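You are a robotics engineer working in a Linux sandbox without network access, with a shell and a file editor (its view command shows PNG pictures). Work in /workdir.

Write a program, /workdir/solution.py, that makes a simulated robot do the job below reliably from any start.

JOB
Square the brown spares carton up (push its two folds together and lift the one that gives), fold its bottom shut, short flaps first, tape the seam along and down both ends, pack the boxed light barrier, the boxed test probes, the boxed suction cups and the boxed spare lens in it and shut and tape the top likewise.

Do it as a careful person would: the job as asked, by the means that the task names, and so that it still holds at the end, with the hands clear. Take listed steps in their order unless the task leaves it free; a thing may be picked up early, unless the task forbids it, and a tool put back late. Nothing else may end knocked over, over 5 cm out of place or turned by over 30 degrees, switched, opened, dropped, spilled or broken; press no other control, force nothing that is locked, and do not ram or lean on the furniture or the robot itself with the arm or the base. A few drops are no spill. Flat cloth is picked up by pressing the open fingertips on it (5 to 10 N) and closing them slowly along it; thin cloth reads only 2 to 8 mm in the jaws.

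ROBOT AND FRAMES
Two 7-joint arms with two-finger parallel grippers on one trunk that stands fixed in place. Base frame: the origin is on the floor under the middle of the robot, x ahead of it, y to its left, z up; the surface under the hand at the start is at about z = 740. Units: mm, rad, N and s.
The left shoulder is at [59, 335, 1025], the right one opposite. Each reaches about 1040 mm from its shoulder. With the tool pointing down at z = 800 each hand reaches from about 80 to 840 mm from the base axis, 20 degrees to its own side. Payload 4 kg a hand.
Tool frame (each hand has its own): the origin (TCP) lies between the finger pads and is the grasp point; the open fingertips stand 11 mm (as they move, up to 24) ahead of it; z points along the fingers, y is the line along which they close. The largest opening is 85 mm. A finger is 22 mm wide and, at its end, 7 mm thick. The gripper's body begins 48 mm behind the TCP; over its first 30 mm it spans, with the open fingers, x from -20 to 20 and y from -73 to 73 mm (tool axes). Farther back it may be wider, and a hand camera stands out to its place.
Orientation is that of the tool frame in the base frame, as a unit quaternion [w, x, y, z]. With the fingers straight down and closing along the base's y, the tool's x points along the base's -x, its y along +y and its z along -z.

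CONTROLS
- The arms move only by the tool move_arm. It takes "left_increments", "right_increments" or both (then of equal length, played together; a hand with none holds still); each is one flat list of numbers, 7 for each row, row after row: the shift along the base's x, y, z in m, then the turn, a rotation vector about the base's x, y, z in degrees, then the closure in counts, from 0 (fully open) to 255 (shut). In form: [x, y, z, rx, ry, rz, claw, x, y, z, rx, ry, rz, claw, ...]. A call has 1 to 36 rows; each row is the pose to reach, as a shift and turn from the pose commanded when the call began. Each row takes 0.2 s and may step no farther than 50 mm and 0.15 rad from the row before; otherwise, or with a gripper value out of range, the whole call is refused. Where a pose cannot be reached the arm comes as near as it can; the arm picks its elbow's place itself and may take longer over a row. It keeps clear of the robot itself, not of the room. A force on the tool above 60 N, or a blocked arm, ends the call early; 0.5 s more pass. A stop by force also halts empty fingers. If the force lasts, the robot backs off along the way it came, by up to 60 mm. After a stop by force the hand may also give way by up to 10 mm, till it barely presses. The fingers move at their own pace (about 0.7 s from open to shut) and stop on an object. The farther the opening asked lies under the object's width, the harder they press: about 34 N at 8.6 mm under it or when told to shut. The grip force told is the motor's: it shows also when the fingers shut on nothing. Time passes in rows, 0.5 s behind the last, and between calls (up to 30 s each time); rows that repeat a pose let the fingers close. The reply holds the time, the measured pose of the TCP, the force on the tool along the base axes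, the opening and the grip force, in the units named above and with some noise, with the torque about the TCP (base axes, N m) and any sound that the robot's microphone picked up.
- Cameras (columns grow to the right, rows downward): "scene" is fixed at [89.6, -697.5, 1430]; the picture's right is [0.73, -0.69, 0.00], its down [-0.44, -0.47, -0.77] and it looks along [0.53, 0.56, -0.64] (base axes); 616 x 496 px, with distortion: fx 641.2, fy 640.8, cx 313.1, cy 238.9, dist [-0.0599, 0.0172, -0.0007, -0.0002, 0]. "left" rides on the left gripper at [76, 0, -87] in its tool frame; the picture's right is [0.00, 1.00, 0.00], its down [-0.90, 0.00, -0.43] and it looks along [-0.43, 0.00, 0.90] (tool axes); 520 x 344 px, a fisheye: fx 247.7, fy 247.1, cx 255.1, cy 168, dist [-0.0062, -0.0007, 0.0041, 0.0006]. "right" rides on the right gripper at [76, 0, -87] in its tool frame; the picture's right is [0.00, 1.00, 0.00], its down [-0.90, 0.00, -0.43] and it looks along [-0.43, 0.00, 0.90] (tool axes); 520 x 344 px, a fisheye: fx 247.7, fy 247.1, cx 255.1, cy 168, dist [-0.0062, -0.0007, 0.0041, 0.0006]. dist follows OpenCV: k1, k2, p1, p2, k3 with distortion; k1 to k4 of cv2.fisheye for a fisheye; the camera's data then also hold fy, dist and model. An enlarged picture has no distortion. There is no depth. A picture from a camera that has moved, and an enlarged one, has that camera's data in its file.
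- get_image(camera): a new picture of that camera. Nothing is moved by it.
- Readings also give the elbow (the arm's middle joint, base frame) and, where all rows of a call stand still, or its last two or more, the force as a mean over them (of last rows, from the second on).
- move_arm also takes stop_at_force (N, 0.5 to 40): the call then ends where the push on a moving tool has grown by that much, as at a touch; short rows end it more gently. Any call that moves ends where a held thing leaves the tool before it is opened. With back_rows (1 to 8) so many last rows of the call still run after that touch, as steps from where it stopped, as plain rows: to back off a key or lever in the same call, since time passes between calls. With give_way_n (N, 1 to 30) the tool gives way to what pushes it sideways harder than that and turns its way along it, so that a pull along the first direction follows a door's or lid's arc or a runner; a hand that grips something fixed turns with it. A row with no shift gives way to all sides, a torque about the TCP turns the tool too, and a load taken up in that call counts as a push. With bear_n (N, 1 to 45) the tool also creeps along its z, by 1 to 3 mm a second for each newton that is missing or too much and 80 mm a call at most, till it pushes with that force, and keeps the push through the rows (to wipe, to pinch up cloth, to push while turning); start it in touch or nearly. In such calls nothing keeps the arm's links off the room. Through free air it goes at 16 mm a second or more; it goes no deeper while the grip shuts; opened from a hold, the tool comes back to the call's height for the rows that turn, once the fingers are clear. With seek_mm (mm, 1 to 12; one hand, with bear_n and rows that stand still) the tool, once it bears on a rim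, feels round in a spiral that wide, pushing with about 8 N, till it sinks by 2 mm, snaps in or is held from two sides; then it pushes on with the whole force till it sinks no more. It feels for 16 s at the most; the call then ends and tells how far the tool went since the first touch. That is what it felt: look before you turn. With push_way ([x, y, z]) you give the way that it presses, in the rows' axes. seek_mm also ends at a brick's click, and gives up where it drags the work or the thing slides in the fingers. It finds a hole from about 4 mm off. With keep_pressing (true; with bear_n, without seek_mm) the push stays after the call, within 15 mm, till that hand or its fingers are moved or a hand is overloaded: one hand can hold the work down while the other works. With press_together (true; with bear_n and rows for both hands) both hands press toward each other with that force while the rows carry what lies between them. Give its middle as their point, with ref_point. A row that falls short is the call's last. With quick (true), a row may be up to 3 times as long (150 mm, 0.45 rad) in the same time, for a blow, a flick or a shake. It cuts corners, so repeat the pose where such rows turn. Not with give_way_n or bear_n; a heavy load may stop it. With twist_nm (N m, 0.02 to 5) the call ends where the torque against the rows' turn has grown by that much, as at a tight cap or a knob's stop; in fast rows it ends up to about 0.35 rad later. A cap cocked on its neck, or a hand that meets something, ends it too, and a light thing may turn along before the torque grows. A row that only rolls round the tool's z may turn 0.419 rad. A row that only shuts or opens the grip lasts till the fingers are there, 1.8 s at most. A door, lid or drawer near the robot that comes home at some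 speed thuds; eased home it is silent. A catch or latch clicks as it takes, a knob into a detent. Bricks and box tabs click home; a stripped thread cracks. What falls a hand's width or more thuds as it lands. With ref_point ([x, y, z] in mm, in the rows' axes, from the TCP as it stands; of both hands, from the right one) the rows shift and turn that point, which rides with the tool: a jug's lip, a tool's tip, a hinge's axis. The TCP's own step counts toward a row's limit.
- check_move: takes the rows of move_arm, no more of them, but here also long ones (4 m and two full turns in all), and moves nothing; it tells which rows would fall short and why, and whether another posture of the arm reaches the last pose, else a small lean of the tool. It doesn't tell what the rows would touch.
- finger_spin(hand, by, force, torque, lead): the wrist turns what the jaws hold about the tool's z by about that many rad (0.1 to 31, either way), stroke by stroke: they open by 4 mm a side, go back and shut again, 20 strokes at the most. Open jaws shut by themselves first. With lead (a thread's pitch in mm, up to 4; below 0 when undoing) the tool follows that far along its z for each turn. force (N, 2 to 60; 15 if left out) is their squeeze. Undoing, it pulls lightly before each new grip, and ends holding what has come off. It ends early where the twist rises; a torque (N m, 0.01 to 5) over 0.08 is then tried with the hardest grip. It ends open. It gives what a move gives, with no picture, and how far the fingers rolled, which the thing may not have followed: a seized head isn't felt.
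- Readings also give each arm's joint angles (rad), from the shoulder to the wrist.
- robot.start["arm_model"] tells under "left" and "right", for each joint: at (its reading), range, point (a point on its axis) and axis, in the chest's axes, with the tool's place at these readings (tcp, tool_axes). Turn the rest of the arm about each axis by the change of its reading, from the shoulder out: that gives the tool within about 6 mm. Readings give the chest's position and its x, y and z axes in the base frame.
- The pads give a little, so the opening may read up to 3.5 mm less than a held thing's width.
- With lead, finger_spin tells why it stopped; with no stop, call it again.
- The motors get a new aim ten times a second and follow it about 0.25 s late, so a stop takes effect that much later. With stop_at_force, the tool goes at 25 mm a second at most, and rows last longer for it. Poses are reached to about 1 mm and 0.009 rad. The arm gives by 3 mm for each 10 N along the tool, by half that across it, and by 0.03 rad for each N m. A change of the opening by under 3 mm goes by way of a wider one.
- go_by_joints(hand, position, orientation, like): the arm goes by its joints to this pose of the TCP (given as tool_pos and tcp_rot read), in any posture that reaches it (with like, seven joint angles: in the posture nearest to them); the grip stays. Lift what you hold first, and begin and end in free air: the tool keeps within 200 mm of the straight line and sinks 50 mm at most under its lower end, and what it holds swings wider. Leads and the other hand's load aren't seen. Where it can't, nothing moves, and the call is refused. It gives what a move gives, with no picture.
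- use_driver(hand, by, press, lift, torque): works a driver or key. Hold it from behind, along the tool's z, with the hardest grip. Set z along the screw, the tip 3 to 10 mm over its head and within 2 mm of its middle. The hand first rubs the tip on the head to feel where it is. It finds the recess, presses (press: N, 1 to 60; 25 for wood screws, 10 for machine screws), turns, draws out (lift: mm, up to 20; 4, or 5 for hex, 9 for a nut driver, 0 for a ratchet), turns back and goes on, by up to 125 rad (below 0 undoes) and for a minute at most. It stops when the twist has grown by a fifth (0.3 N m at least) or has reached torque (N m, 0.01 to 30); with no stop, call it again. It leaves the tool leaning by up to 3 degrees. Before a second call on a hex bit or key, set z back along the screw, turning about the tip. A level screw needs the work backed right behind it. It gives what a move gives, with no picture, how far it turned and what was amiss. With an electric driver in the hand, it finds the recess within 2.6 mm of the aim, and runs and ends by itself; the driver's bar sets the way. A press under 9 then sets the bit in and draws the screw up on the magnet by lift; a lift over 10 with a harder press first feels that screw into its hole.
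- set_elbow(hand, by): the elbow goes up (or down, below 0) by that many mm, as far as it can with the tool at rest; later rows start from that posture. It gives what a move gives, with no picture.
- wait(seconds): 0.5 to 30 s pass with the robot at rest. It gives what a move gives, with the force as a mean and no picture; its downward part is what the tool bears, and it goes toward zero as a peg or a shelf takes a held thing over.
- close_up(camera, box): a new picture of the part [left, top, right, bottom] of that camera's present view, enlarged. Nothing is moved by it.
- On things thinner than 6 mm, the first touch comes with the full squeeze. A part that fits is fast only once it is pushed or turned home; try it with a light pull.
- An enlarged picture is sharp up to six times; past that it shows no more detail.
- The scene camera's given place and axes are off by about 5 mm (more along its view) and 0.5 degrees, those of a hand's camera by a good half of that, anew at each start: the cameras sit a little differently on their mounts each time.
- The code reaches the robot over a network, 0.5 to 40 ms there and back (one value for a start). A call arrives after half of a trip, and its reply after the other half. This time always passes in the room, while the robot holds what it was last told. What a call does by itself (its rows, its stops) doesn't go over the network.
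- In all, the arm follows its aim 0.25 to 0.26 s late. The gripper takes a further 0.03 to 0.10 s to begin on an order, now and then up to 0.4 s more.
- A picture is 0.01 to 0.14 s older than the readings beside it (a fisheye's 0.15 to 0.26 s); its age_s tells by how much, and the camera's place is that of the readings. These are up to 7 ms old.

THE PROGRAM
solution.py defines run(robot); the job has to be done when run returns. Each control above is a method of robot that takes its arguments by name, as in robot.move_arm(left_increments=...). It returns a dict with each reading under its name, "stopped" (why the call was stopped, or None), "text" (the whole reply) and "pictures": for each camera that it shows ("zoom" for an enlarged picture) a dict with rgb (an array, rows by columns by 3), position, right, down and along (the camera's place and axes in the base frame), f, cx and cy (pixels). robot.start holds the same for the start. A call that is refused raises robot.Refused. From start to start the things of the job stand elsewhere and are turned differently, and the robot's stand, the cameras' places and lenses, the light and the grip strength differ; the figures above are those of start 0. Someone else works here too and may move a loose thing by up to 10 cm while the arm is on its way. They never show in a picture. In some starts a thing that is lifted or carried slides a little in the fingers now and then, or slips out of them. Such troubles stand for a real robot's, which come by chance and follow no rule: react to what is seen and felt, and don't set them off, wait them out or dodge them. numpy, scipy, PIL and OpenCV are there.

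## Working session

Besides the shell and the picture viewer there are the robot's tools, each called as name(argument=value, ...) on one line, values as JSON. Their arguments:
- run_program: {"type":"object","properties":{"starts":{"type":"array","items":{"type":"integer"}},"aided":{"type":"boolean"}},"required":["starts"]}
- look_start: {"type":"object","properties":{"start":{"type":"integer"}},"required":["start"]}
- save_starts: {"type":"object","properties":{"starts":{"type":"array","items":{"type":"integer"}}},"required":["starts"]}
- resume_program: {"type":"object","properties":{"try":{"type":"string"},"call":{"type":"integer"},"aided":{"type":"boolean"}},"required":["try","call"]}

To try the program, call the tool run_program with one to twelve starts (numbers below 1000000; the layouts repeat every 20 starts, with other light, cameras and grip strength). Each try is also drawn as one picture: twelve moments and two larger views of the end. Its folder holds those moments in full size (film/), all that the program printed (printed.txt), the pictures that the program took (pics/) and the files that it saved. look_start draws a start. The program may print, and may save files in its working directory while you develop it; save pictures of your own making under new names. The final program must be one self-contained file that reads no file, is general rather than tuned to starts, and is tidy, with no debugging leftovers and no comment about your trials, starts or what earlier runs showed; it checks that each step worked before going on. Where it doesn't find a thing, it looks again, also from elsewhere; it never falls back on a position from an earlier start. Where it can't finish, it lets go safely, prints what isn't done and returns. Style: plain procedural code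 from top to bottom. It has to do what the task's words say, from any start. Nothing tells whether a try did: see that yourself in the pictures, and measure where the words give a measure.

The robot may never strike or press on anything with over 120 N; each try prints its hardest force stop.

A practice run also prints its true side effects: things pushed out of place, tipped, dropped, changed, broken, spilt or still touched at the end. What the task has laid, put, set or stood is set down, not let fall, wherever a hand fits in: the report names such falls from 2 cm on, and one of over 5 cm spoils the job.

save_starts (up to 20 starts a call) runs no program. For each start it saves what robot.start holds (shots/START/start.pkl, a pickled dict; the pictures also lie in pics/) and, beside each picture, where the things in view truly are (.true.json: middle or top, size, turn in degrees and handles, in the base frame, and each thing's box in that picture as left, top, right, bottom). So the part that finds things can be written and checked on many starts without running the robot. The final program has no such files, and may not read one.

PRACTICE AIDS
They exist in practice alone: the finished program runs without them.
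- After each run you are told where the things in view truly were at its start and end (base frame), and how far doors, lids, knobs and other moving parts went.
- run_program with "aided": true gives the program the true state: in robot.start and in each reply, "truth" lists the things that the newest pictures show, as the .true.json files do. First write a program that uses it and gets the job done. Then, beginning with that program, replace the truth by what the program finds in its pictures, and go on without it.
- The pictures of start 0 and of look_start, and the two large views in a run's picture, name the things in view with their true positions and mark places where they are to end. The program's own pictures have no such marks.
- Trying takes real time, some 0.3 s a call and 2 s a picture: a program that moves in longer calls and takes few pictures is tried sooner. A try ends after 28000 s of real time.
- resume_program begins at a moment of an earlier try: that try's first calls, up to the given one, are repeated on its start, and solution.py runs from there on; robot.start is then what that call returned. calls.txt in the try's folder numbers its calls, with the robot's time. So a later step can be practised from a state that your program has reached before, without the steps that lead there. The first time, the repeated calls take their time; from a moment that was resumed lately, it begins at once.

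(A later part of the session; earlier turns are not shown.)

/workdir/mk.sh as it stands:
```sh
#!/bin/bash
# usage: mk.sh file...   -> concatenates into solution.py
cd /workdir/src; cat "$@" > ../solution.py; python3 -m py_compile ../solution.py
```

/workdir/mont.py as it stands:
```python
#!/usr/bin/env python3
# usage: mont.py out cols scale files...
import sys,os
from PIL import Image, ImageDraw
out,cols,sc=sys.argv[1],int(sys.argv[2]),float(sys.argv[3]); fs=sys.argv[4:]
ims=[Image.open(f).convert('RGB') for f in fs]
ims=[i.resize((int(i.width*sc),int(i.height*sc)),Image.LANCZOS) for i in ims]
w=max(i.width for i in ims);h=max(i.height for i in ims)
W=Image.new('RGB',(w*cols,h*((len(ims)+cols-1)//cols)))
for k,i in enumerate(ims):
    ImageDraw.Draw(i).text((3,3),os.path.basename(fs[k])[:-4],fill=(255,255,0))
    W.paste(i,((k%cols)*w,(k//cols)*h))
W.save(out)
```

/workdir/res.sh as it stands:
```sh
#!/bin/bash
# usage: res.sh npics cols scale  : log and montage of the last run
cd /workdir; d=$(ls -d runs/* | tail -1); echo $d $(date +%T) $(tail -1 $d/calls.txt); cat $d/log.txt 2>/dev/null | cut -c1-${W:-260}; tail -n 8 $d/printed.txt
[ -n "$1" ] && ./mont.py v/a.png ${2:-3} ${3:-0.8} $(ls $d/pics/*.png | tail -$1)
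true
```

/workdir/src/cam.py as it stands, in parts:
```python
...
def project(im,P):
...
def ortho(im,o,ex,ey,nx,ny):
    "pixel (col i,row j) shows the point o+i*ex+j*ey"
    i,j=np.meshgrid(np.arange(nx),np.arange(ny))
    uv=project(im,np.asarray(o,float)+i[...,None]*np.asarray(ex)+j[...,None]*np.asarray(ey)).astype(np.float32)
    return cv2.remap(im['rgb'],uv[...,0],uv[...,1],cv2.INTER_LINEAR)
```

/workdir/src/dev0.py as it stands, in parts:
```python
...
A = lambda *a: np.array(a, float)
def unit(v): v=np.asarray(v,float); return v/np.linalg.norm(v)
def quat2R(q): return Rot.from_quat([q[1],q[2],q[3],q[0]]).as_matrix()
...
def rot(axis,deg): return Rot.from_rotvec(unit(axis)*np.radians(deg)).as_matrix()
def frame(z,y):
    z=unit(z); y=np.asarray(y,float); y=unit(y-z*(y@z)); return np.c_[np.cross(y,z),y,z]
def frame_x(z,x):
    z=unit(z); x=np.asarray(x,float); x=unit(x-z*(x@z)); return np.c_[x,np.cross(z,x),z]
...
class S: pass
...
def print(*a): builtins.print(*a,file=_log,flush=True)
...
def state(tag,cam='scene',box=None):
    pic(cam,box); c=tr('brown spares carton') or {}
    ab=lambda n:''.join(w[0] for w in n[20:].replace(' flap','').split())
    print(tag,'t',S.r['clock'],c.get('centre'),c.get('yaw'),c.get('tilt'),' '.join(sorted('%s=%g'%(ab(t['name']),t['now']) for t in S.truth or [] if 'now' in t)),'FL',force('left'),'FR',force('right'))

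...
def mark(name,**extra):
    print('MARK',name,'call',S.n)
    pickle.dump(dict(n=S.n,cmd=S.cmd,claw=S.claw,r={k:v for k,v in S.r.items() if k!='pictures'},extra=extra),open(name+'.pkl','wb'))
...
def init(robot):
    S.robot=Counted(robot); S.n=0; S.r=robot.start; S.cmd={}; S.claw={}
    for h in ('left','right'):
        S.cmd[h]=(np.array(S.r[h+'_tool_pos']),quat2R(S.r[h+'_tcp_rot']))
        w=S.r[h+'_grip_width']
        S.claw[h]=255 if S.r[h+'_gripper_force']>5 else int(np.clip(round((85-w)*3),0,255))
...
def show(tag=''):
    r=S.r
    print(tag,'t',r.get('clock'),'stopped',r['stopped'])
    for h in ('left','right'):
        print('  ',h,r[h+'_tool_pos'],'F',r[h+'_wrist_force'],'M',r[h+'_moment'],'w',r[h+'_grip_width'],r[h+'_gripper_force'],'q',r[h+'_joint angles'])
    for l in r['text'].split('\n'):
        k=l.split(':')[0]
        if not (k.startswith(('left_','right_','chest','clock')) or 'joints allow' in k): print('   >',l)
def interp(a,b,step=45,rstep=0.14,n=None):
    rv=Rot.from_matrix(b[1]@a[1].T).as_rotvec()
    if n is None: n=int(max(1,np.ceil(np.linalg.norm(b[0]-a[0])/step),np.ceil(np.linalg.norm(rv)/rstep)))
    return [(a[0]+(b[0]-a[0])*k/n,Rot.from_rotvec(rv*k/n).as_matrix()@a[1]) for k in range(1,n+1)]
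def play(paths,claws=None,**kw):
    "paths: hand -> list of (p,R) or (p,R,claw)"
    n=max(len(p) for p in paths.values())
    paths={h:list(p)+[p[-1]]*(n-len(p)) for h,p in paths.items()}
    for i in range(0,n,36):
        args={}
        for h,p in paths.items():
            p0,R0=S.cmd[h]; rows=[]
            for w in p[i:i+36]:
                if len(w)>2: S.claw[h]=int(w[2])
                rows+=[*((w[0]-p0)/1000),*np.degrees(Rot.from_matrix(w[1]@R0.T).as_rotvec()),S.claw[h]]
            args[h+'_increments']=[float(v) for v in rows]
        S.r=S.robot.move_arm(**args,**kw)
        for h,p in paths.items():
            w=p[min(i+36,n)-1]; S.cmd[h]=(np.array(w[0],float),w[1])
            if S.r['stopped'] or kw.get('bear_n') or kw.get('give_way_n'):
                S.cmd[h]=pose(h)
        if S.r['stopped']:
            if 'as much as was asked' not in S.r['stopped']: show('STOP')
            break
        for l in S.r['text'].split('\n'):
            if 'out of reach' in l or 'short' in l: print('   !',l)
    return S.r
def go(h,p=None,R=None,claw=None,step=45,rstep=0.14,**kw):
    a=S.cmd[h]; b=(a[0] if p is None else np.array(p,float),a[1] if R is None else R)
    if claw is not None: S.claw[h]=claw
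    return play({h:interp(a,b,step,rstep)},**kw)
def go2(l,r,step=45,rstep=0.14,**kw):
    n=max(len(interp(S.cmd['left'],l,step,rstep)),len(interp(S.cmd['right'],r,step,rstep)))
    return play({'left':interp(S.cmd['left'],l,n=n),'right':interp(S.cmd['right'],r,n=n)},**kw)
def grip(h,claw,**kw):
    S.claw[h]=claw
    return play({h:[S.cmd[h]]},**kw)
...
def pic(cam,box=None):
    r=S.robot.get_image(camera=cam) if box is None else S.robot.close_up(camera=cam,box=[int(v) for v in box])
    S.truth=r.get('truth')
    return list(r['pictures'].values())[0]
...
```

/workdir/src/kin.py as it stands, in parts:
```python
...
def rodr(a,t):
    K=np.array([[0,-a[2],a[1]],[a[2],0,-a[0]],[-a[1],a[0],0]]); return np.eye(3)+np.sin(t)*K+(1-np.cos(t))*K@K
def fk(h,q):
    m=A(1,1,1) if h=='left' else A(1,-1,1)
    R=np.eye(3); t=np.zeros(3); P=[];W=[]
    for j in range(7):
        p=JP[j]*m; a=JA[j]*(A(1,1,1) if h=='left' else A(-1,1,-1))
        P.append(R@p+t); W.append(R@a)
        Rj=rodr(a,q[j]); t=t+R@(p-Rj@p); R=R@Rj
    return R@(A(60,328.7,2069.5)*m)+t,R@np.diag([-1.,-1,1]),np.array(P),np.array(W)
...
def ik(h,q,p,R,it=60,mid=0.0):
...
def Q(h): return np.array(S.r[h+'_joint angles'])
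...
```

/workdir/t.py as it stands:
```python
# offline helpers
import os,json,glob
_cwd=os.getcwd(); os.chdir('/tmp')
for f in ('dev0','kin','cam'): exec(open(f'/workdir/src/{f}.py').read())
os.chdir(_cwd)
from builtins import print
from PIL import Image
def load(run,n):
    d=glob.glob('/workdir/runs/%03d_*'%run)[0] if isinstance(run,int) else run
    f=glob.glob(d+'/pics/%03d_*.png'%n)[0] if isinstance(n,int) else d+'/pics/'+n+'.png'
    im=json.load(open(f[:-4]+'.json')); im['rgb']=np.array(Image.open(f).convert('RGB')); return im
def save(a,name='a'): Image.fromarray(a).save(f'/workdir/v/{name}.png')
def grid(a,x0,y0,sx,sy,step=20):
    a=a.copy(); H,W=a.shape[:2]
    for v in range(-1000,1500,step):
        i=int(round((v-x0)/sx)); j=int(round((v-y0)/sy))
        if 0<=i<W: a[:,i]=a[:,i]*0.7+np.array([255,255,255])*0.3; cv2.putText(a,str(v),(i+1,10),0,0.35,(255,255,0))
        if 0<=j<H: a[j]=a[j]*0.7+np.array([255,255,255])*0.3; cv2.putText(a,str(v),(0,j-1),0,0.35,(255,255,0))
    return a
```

View /workdir/v/a.png

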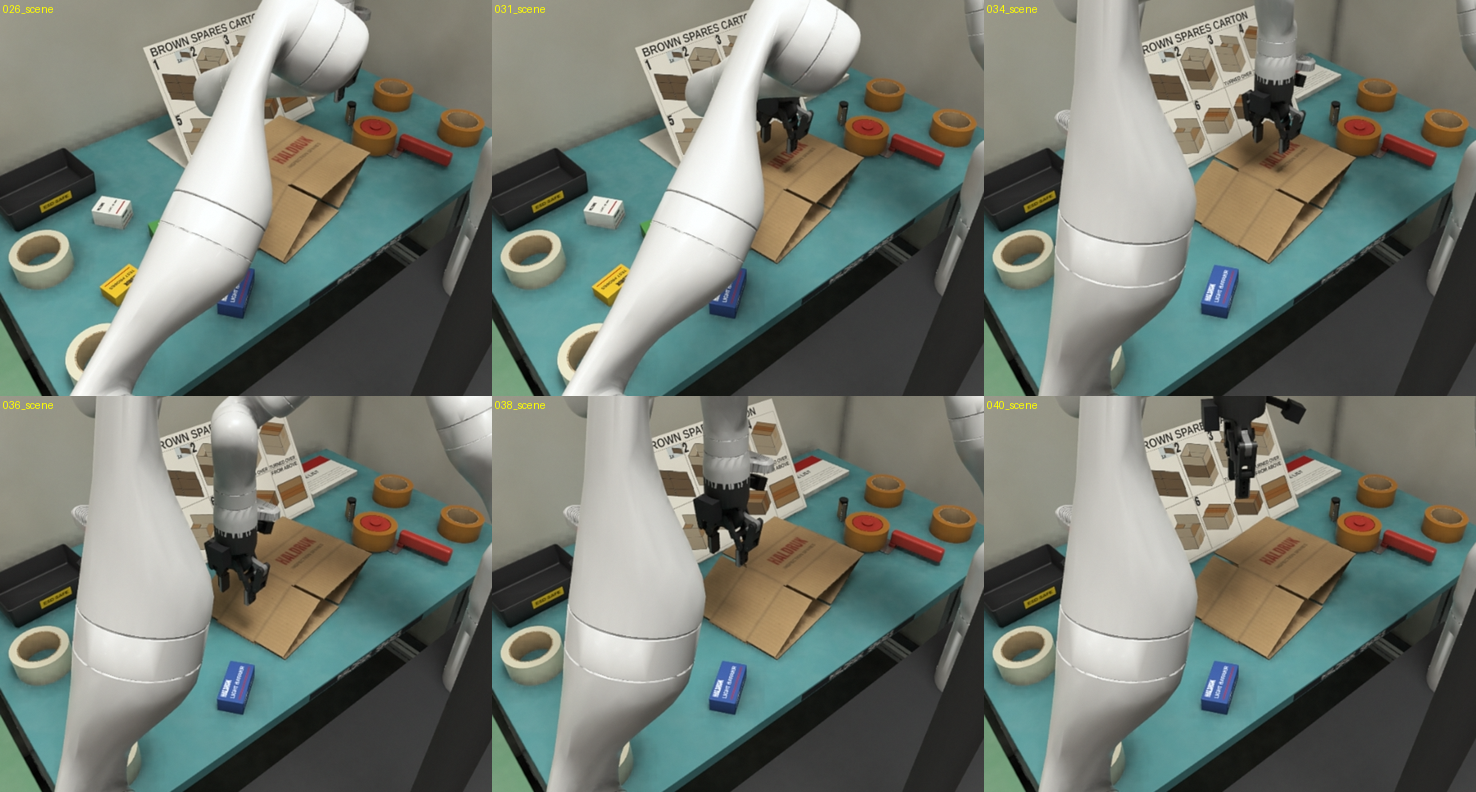

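```bash
cd /workdir/src && python3 - <<'EOF'
s=open('dev0.py').read()
s=s.replace("box=[int(v) for v in box])","box=[int(np.clip(v,0,m)) for v,m in zip(box,(616,496)*2 if cam=='scene' else (520,344)*2)])")
# resume rows after spurious 'held thing left' stops
s=s.replace("""        if S.r['stopped']:
            if 'as much""","""        if S.r['stopped'] and 'held thing left' in S.r['stopped'] and getattr(S,'loose',True):
            k=i+int(S.r['stopped'].split('row ')[1].split()[0].rstrip(':'))-1; print('  (left the tool)',S.r['clock'])
            rest={}
            for h,p in paths.items(): rest[h]=interp(S.cmd[h],p[k])+list(p[k+1:])
            m=max(len(p) for p in rest.values())
            return play({h:[p[0]]*(m-len(p))+p for h,p in rest.items()},**kw)
        if S.r['stopped']:
            if 'as much""")
s+='''
def spin(h,R,p=None):
    "turn to R, choosing the way round joint 7 that stays inside its range"
    p0,R0=S.cmd[h]; p=p0 if p is None else np.array(p,float); q=Q(h); sg=1 if h=='left' else -1
    z0,z1=R0[:,2],R[:,2]; ax=np.cross(z0,z1); ang=np.arctan2(np.linalg.norm(ax),z0@z1)
    Rs=R0 if ang<1e-6 else rodr(unit(ax),ang)@R0
    for w in interp((p0,R0),(p,Rs)):
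        q7=q[6]; q[6]=0; q,_=ik(h,q,w[0],w[1]@rodr(Z,-sg*q7)); q[6]+=q7
    d=np.arctan2(R[:,0]@Rs[:,1],R[:,0]@Rs[:,0])
    d=sg*((q[6]+sg*d+np.pi)%(2*np.pi)-np.pi-q[6])
    if abs(d)>0.3:
        n=int(np.ceil(abs(d)/0.4)); play({h:[(p0,R0@rodr(Z,d*k/n)) for k in range(1,n+1)]})
    return go(h,p,R)
'''
open('dev0.py','w').write(s)
EOF
cat > e8.py <<'EOF'
def run(robot):
    init(robot)
    c=A(453,-171,740); a=np.radians(11); w=A(np.cos(a),np.sin(a),0); u=A(-np.sin(a),np.cos(a),0)
    RL=frame_x(-Z,u); RR=frame_x(-Z,-u)
    pl=c+u*120+Z*22; pr=c-u*260+Z*22
    S.claw['left']=S.claw['right']=90
    spin('left',RL,pl+Z*120); spin('right',RR,pr+Z*120)
    go2((pl+Z*10,RL),(pr+Z*10,RR)); go2((pl,RL),(pr,RR))
    l0=c+u*111+Z*22; r0=c-u*251+Z*22
    go2((l0-u*23,RL),(r0+u*23,RR),step=6); state('push'); show(); mark('push')
    def at(th,pre):
        t=np.radians(th); d=np.sqrt(200**2+140**2+2*200*140*np.cos(t)); Aa=np.degrees(np.arcsin(140*np.sin(t)/d)); B=th-Aa
        tilt=np.clip(th-45,0,None)*0.75      # front wall slopes down to the right
        psi=np.radians(Aa-tilt); dv=-u*np.cos(psi)+Z*np.sin(psi)
        CL=c+u*(100-(340-d*np.cos(psi))/2*np.clip((th-45)/45,0,1))+Z*(4+200*np.sin(np.radians(tilt))+np.clip(th-45,0,20)*0.5); CR=CL+d*dv
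        ll=max(0,th-tilt+30-90); lr=max(0,tilt+30-90, -np.degrees(psi)*0.5)
        Rl=rot(w,-ll)@RL; Rr=rot(w,lr)@RR
        return (CL+rot(w,-ll)@(u*11+Z*18)+dv*pre,Rl),(CR+rot(w,lr)@(-u*11+Z*13)-dv*pre,Rr)
    last=(2.6,23)
    for th,rel in ((6,23),(12,12),(25,5),(45,4),(90,4),(120,4),(140,4)):
        n=5 if th<50 else 10
        ps=[at(t,r) for t,r in zip(np.linspace(last[0],th,n)[1:],np.linspace(last[1],rel,n)[1:])]
        play({'left':[p[0] for p in ps],'right':[p[1] for p in ps]}); last=(th,rel)
        if th>50: state('th %d'%th); mark('th%d'%th)
    for th in (110,90,80,70,60):
        ps=[at(t,1) for t in np.linspace(last[0],th,6)[1:]]
        play({'left':[p[0] for p in ps],'right':[p[1] for p in ps]}); last=(th,rel)
        state('back %d'%th)
EOF
/workdir/mk.sh dev0.py kin.py cam.py e8.py
```

```text
(no output)
```

run_program(starts=[4], aided=true)

```text
start 4: the program ran to its end; ended at 40 s after 30 calls; force stops 0; side effects: none; picture: runs/012_start4/film.png
truly, at the start (base frame, mm): brown spares carton middle [453.0, -171.0, 742.0], turned -79.0 degrees; boxed light barrier middle [315.0, 10.0, 756.0], turned -53.0 degrees; brown spares carton inside top [409.0, -180.0, 813.0], turned -79.0 degrees; boxed test probes middle [457.0, 158.0, 753.0], turned 103.0 degrees; boxed suction cups middle [507.0, 37.0, 757.0], turned -11.0 degrees; boxed spare lens middle [637.0, 83.0, 760.0], turned -53.0 degrees; brown spares carton back wall middle [479.0, -309.0, 751.0], turned to 178.0 degrees (shut 90.0, open 0.0); brown spares carton back top flap middle [564.0, -292.0, 751.0], turned to 0.0 degrees (shut 90.0, open 0.0); brown spares carton back bottom flap middle [394.0, -325.0, 751.0], turned to 0.0 degrees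 (shut 90.0, open 0.0); brown spares carton left wall middle [447.0, -142.0, 748.0], turned to 2.0 degrees (shut 90.0, open 0.0); brown spares carton front top flap middle [537.0, -155.0, 742.0], turned to 0.0 degrees (shut 90.0, open 0.0); brown spares carton left top flap middle [528.0, -126.0, 748.0], turned to 0.0 degrees (shut 90.0, open 0.0); brown spares carton front bottom flap middle [368.0, -188.0, 742.0], turned to 0.0 degrees (shut 90.0, open 0.0); brown spares carton left bottom flap middle [366.0, -157.0, 748.0], turned to 0.0 degrees (shut 90.0, open 0.0); leaflet middle [764.0, -337.0, 873.0], turned -87.0 degrees; cream tape roll middle [330.0, 260.0, 764.0], turned -90.0 degrees
truly, at the end (base frame, mm): brown spares carton middle [449.0, -175.0, 742.0], turned -79.0 degrees; boxed light barrier middle [315.0, 10.0, 756.0], turned -53.0 degrees; brown spares carton inside top [406.0, -183.0, 813.0], turned -79.0 degrees; boxed test probes middle [457.0, 158.0, 753.0], turned 103.0 degrees; boxed suction cups middle [507.0, 37.0, 757.0], turned -11.0 degrees; boxed spare lens middle [637.0, 83.0, 760.0], turned -53.0 degrees; brown spares carton left wall middle [435.0, -101.0, 809.0], turned to 68.0 degrees (shut 90.0, open 0.0); brown spares carton left top flap middle [516.0, -85.0, 809.0], turned to 0.0 degrees (shut 90.0, open 0.0); brown spares carton left bottom flap middle [354.0, -117.0, 809.0], turned to 0.0 degrees (shut 90.0, open 0.0); brown spares carton right wall middle [474.0, -300.0, 808.0], turned to 68.0 degrees (shut 90.0, open 0.0); brown spares carton right top flap middle [555.0, -284.0, 808.0], turned to 0.0 degrees (shut 90.0, open 0.0); brown spares carton right bottom flap middle [393.0, -316.0, 808.0], turned to -0.0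 degrees (shut 90.0, open 0.0); brown spares carton front top flap middle [534.0, -158.0, 742.0], turned to 0.2 degrees (shut 90.0, open 0.0); brown spares carton back wall middle [459.0, -226.0, 875.0], turned to 112.0 degrees (shut 90.0, open 0.0); brown spares carton front bottom flap middle [365.0, -191.0, 742.0], turned to 0.2 degrees (shut 90.0, open 0.0); brown spares carton back top flap middle [544.0, -210.0, 875.0], turned to 0.0 degrees (shut 90.0, open 0.0)
truly, parts that move: brown spares carton back wall turns from 90 (shut) to 0 (open) degrees: 178 at the start, 45 to 178 on the way, 112 at the end; brown spares carton back top flap turns from 90 (shut) to 0 (open) degrees: 0 at the start, 0 to 0 on the way, 0 at the end; brown spares carton back bottom flap turns from 90 (shut) to 0 (open) degrees: 0 at the start, 0 to 0 on the way, 0 at the end; brown spares carton left wall turns from 90 (shut) to 0 (open) degrees: 2 at the start, 2 to 135.1 on the way, 68 at the end; brown spares carton front top flap turns from 90 (shut) to 0 (open) degrees: 0 at the start, 0 to 0.2 on the way, 0.2 at the end; brown spares carton left top flap turns from 90 (shut) to 0 (open) degrees: 0 at the start, 0 to 0 on the way, 0 at the end; brown spares carton front bottom flap turns from 90 (shut) to 0 (open) degrees: 0 at the start, 0 to 0.2 on the way, 0.2 at the end; brown spares carton left bottom flap turns from 90 (shut) to 0 (open) degrees: 0 at the start, 0 to 0 on the way, 0 at the end
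```

```bash
/workdir/res.sh 8 4 0.7
```

```text
runs/012_start4 03:30:27 30 39.8 s get_image
push t 16.7 [455.0, -173.0, 742.0] -79.0 0 bb=0 bt=0 bw=176.7 fb=0.1 ft=0 lb=0 lt=0 lw=3.3 FL [-8.7 32.6 10.8] FR [  7.1 -30.3   0.8]
 t 16.7 stopped None
   left [435.7, -64.7, 761.4] F [-8.7, 32.6, 10.8] M [0.44, 0.16, -0.53] w 56.0 3.5 q [1.314, 1.094, 0.984, 1.459, -0.929, 1.138, -1.918]
   right [501.4, -418.3, 765.5] F [7.1, -30.3, 0.8] M [-0.48, 0.28, 0.16] w 55.3 0.0 q [0.478, 0.979, 1.063, 1.89, -1.049, 0.927, -0.3]
MARK push call 8
  (left the tool) 19.9
th 90 t 25.6 [459.0, -204.0, 805.0] -79.0 37 bb=0 bt=0 bw=83 fb=0.1 ft=0 lb=0 lt=0 lw=97 rb=-0 rw=97 FL [-0.6  1.  -0.7] FR [-0.1 -2.   0.7]
MARK th90 call 15
th 120 t 28.0 [457.0, -212.0, 832.0] -84.0 59 bb=0 bt=0 bw=53.6 fb=0.1 ft=0 lb=0 lt=0 lw=126.4 rb=-0 rw=126.4 FL [ 0.7  1.6 -0.7] FR [ 0.3 -2.2 -1.4]
MARK th120 call 17
th 140 t 30.9 [459.0, -205.0, 854.0] -93.0 76 bb=0 bt=0 bw=45 fb=0.1 ft=0 lb=0 lt=0 lw=135.1 rb=-0 rw=135.1 FL [-6.6 20.7 12. ] FR [  6.4 -20.9 -13.3]
MARK th140 call 19
  (left the tool) 32.1
back 110 t 33.6 [455.0, -204.0, 826.0] -84.0 53 bb=0 bt=0 bw=67.9 fb=0.1 ft=0.2 lb=0 lt=0 lw=112.1 rb=-0 rw=112.1 FL [0.6 1.2 0.2] FR [ 0.4 -0.8 -0.8]
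back 90 t 35.1 [455.0, -199.0, 803.0] -79.0 38 bb=0 bt=0 bw=115.3 fb=0.1 ft=0.2 lb=0 lt=0 lw=64.7 rb=-0 rw=64.7 FL [ 0.4  0.3 -0.3] FR [0.5 0.2 0.2]
back 80 t 36.7 [454.0, -190.0, 787.0] -79.0 27 bb=0 bt=0 bw=115.3 fb=0.1 ft=0.2 lb=0 lt=0 lw=64.7 rb=-0 rw=64.7 FL [ 0.6  0.1 -0.3] FR [ 0.2 -1.1  0.3]
back 70 t 38.2 [449.0, -175.0, 742.0] -79.0 0 bb=0 bt=0 bw=112 fb=0.2 ft=0.2 lb=0 lt=0 lw=68 rb=-0 FL [-1.  -0.2 -0.2] FR [ 0.1 -0.4 -0.4]
back 60 t 39.8 [449.0, -175.0, 742.0] -79.0 0 bb=0 bt=0 bw=112 fb=0.2 ft=0.2 lb=0 lt=0 lw=68 rb=-0 FL [-0.6 -0.6  0.3] FR [0.3 0.3 0.5]
```

View /workdir/v/a.png

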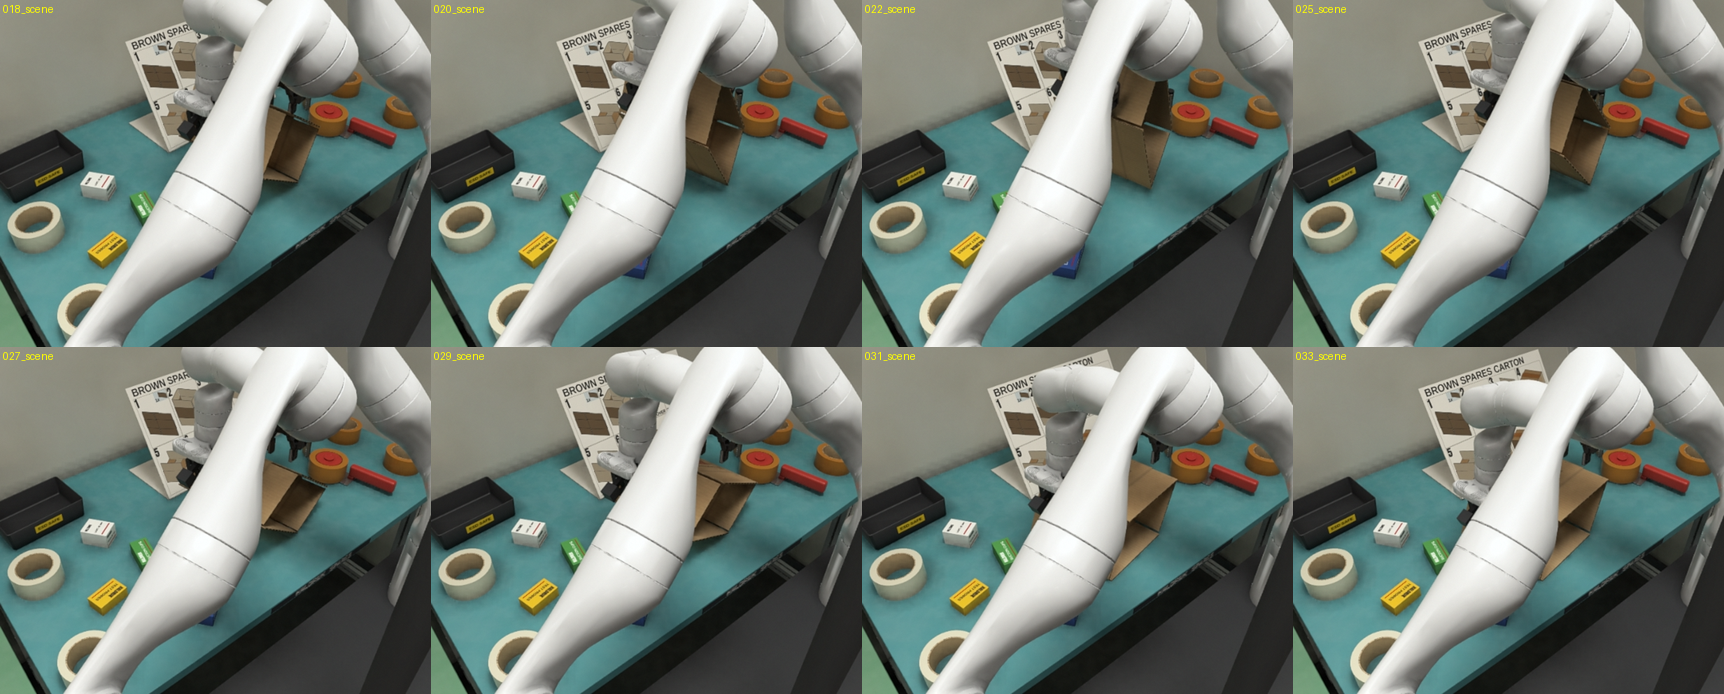

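```bash
cd /workdir
python3 - <<'EOF'
exec(open('t.py').read())
np.set_printoptions(precision=3)
def track(h,q,path,Wt=None):
    for p,R in path:
        q,e=ik(h,q,p,R)
    return q
q=A(0.344,0.398,-0.339,1.335,0.131,1.429,2.466)
p0,R0,_,_=fk('left',q)
c=A(453,-171,740); a=np.radians(11); w=A(np.cos(a),np.sin(a),0); u=A(-np.sin(a),np.cos(a),0)
RL=frame_x(-Z,u); pl=c+u*120+Z*22
path=[(p0,R0@rodr(Z,-np.radians(281)*k/100)) for k in range(101)]
q1=track('left',q,path); print(q1)
q2=track('left',q1,interp(path[-1],(pl+Z*120,RL),10)+interp((pl+Z*120,RL),(pl,RL),10)); print(q2,'sim [1.314, 1.094, 0.984, 1.459, -0.929, 1.138, -1.918]')
path=interp((p0,R0),(pl+Z*80,frame_x(-Z,-u)),5,0.02); print(track('left',q,path),'sim [0.843, 0.721, 0.08, 1.501, -0.068, 0.922, 0.635]')
q=A(-0.429, 0.475, -0.935, 1.557, 0.391, 1.309, 2.587); p0,R0,_,_=fk('right',q)
path=interp((p0,R0),(c-u*265+Z*102,frame_x(-Z,u)),5,0.02); print(track('right',q,path),'sim [-0.513, 0.639, -0.435, 1.759, 0.351, 0.822, 1.674]')
q=A(-0.469, 0.545, -1.126, 1.466, 0.492, 1.436, 2.478); p0,R0,_,_=fk('right',q)
path=interp((p0,R0),(A(408.9,-517.5,943.4),R0),5,0.02); print(track('right',q,path),'sim [-1.323, 0.726, -1.365, 1.805, 0.747, 1.257, 2.892]')
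EOF
```

```text
[ 0.978  0.408  0.644  1.362 -0.243  1.449 -2.106]
[ 1.071  0.891  0.465  1.546 -0.495  0.824 -2.177] sim [1.314, 1.094, 0.984, 1.459, -0.929, 1.138, -1.918]
[ 0.85   0.728  0.085  1.482 -0.07   0.934  0.634] sim [0.843, 0.721, 0.08, 1.501, -0.068, 0.922, 0.635]
[-0.514  0.638 -0.434  1.76   0.35   0.82   1.677] sim [-0.513, 0.639, -0.435, 1.759, 0.351, 0.822, 1.674]
[-1.268  0.604 -1.184  1.802  0.61   1.16   3.028] sim [-1.323, 0.726, -1.365, 1.805, 0.747, 1.257, 2.892]
```

```bash
cd /workdir; python3 - <<'EOF'
exec(open('t.py').read())
out=[]
for s in (0,3,6,16,17,19):
    st=pickle.load(open(f'shots/{s}/start.pkl','rb'))
    # view from above: up = +x, left = +y
    o=A(950,550,740); ex=A(0,-2.2,0); ey=A(-2.2,0,0)
    L=ortho(st['pictures']['left'],o,ex,ey,600,400); R=ortho(st['pictures']['right'],o,ex,ey,600,400)
    k=int((550-(st['left_tool_pos'][1]+st['right_tool_pos'][1])/2)/2.2)
    L[:,k:]=R[:,k:]
    out.append(grid(L,550,950,-2.2,-2.2,100))
save(np.vstack([np.hstack(out[:3]),np.hstack(out[3:])]))
EOF
```

```text
(no output)
```

View /workdir/v/a.png

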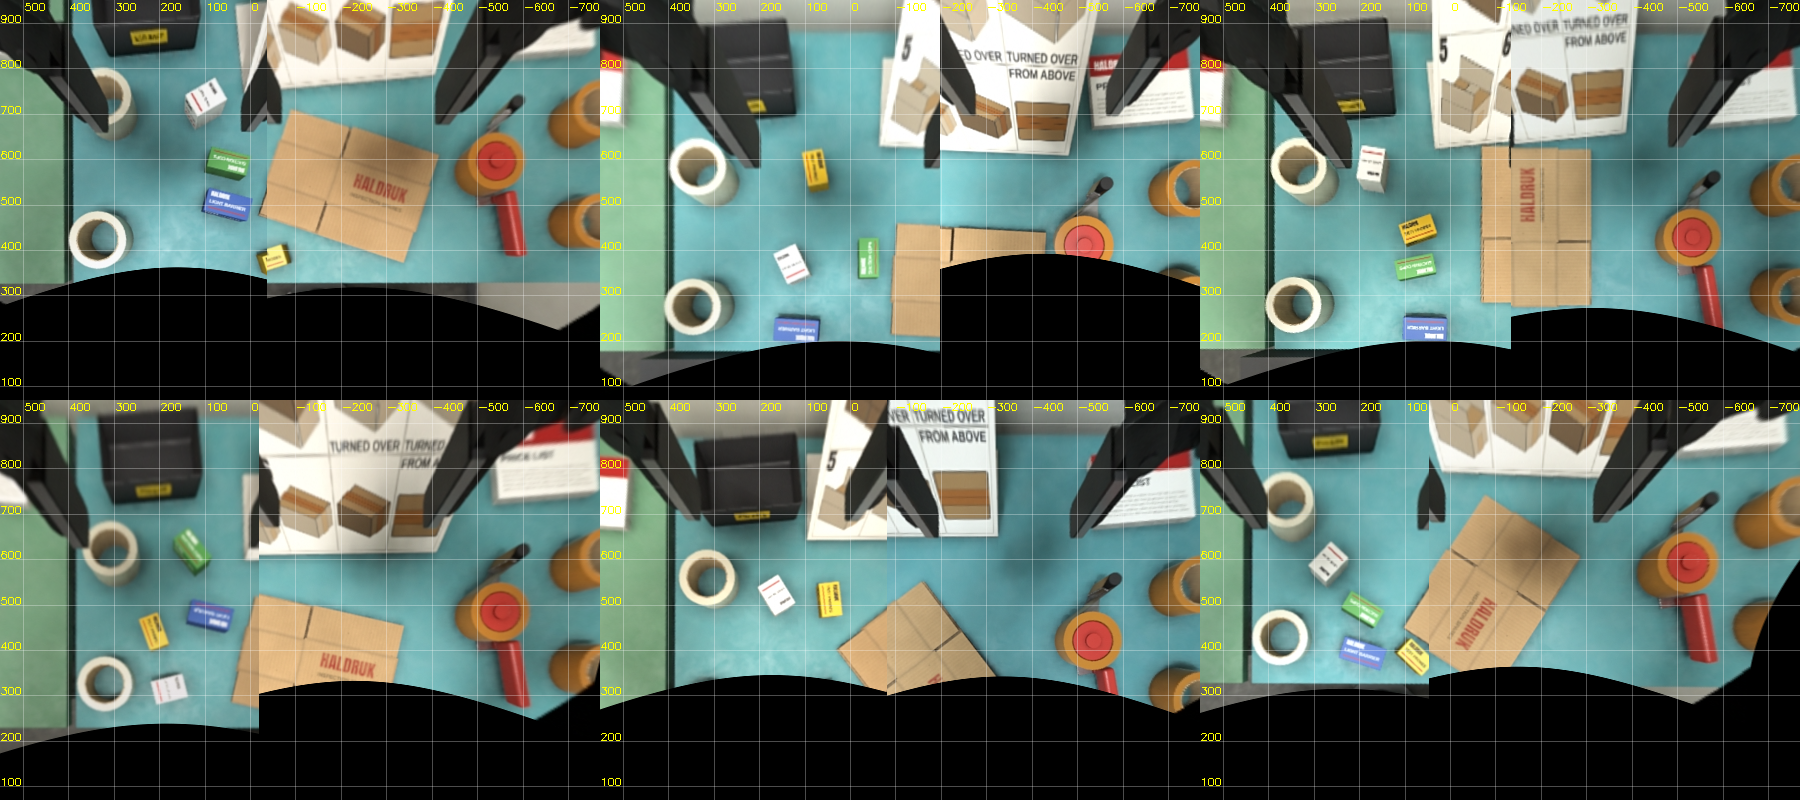

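```bash
cd /workdir/src && cat > e9.py <<'EOF'
def run(robot):
    init(robot)
    go('left',[400,350,1100])
    cam=robot.start['pictures']['scene']; e=np.array(cam['position']); al=np.array(cam['along']); rt=np.array(cam['right']); dn=np.array(cam['down'])
    p=A(420,-150,1020); v=unit(p-e); z=unit(-Z+v*v[2]); print(v,z)
    for k,(R,claw) in enumerate(((frame(z,v),0),(frame_x(z,-v),0),(frame_x(z,-v),255),(frame_x(z,-v),130))):
        spin('right',R,p); grip('right',claw); show()
        uv=project(cam,p-z*70); pic('scene',[*(uv-125),*(uv+125)]); mark('g%d'%k)
EOF
/workdir/mk.sh dev0.py kin.py cam.py e9.py
```

```text
(no output)
```

run_program(starts=[5])

```text
start 5: the program ran to its end; ended at 14 s after 15 calls; force stops 0; side effects: none; picture: runs/013_start5/film.png
truly, at the start (base frame, mm): brown spares carton middle [331.0, -165.0, 742.0], turned -80.0 degrees; boxed light barrier middle [262.0, 131.0, 756.0], turned 5.0 degrees; brown spares carton inside top [288.0, -173.0, 813.0], turned -80.0 degrees; boxed test probes middle [517.0, -2.0, 753.0], turned 56.0 degrees; boxed suction cups middle [409.0, 70.0, 757.0], turned -93.0 degrees; boxed spare lens middle [448.0, 184.0, 760.0], turned 51.0 degrees; cream tape roll middle [550.0, 300.0, 764.0], turned -90.0 degrees; brown spares carton back top flap middle [441.0, -287.0, 751.0], turned to 0.0 degrees (shut 90.0, open 0.0); brown spares carton back wall middle [356.0, -302.0, 751.0], turned to 178.0 degrees (shut 90.0, open 0.0); black antistatic tote middle [750.0, 220.0, 767.0], turned -85.0 degrees; red tape gun middle [389.0, -516.0, 769.0], turned 10.0 degrees; brown spares carton back bottom flap middle [271.0, -318.0, 751.0], turned to 0.0 degrees (shut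 90.0, open 0.0); brown spares carton front top flap middle [416.0, -149.0, 742.0], turned to 0.0 degrees (shut 90.0, open 0.0); cream tape roll middle [280.0, 310.0, 764.0], turned -90.0 degrees; brown spares carton left top flap middle [407.0, -120.0, 748.0], turned to 0.0 degrees (shut 90.0, open 0.0); brown spares carton left wall middle [326.0, -135.0, 748.0], turned to 2.0 degrees (shut 90.0, open 0.0)
truly, at the end (base frame, mm): brown spares carton middle [331.0, -165.0, 742.0], turned -80.0 degrees; boxed light barrier middle [262.0, 131.0, 756.0], turned 5.0 degrees; brown spares carton inside top [288.0, -173.0, 813.0], turned -80.0 degrees; boxed test probes middle [517.0, -2.0, 753.0], turned 56.0 degrees; boxed suction cups middle [409.0, 70.0, 757.0], turned -93.0 degrees; boxed spare lens middle [448.0, 184.0, 760.0], turned 51.0 degrees; brown spares carton left top flap middle [407.0, -120.0, 748.0], turned to 0.0 degrees (shut 90.0, open 0.0); brown spares carton front top flap middle [416.0, -149.0, 742.0], turned to 0.0 degrees (shut 90.0, open 0.0); brown spares carton left wall middle [326.0, -135.0, 748.0], turned to 2.0 degrees (shut 90.0, open 0.0); brown spares carton back top flap middle [441.0, -287.0, 751.0], turned to 0.0 degrees (shut 90.0, open 0.0); brown spares carton back wall middle [356.0, -302.0, 751.0], turned to 178.0 degrees (shut 90.0, open 0.0); brown spares carton left bottom flap middle [245.0, -150.0, 748.0], turned to 0.0 degrees (shut 90.0, open 0.0); brown spares carton front bottom flap middle [246.0, -180.0, 742.0], turned to 0.0 degrees (shut 90.0, open 0.0); brown spares carton back bottom flap middle [271.0, -318.0, 751.0], turned to 0.0 degrees (shut 90.0, open 0.0); cream tape roll middle [280.0, 310.0, 764.0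], turned -90.0 degrees; cream tape roll middle [550.0, 300.0, 764.0], turned -90.0 degrees
truly, parts that move: brown spares carton back top flap turns from 90 (shut) to 0 (open) degrees: 0 at the start, 0 to 0 on the way, 0 at the end; brown spares carton back wall turns from 90 (shut) to 0 (open) degrees: 178 at the start, 178 to 178 on the way, 178 at the end; brown spares carton back bottom flap turns from 90 (shut) to 0 (open) degrees: 0 at the start, 0 to 0 on the way, 0 at the end; brown spares carton front top flap turns from 90 (shut) to 0 (open) degrees: 0 at the start, 0 to 0 on the way, 0 at the end; brown spares carton left top flap turns from 90 (shut) to 0 (open) degrees: 0 at the start, 0 to 0 on the way, 0 at the end; brown spares carton left wall turns from 90 (shut) to 0 (open) degrees: 2 at the start, 2 to 2 on the way, 2 at the end; brown spares carton left bottom flap turns from 90 (shut) to 0 (open) degrees: 0 at the start, 0 to 0 on the way, 0 at the end; brown spares carton front bottom flap turns from 90 (shut) to 0 (open) degrees: 0 at the start, 0 to 0 on the way, 0 at the end
```

```bash
cd /workdir; python3 - <<'EOF'
exec(open('t.py').read())
d=sorted(glob.glob('runs/*'))[-1]; out=[]
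for k,f in enumerate(sorted(glob.glob(d+'/pics/*zoom.png'))):
    im=load(d,os.path.basename(f)[:-4]); r=pickle.load(open(d+'/g%d.pkl'%k,'rb'))['r']
    p=np.array(r['right_tool_pos']); R=quat2R(r['right_tcp_rot']); a=R[:,0] if k==0 else R[:,1]
    out.append(grid(ortho(im,p-a*120-R[:,2]*220,a/2,R[:,2]/2,480,520),-120,-220,.5,.5))
save(np.hstack(out))
EOF
```

```text
(no output)
```

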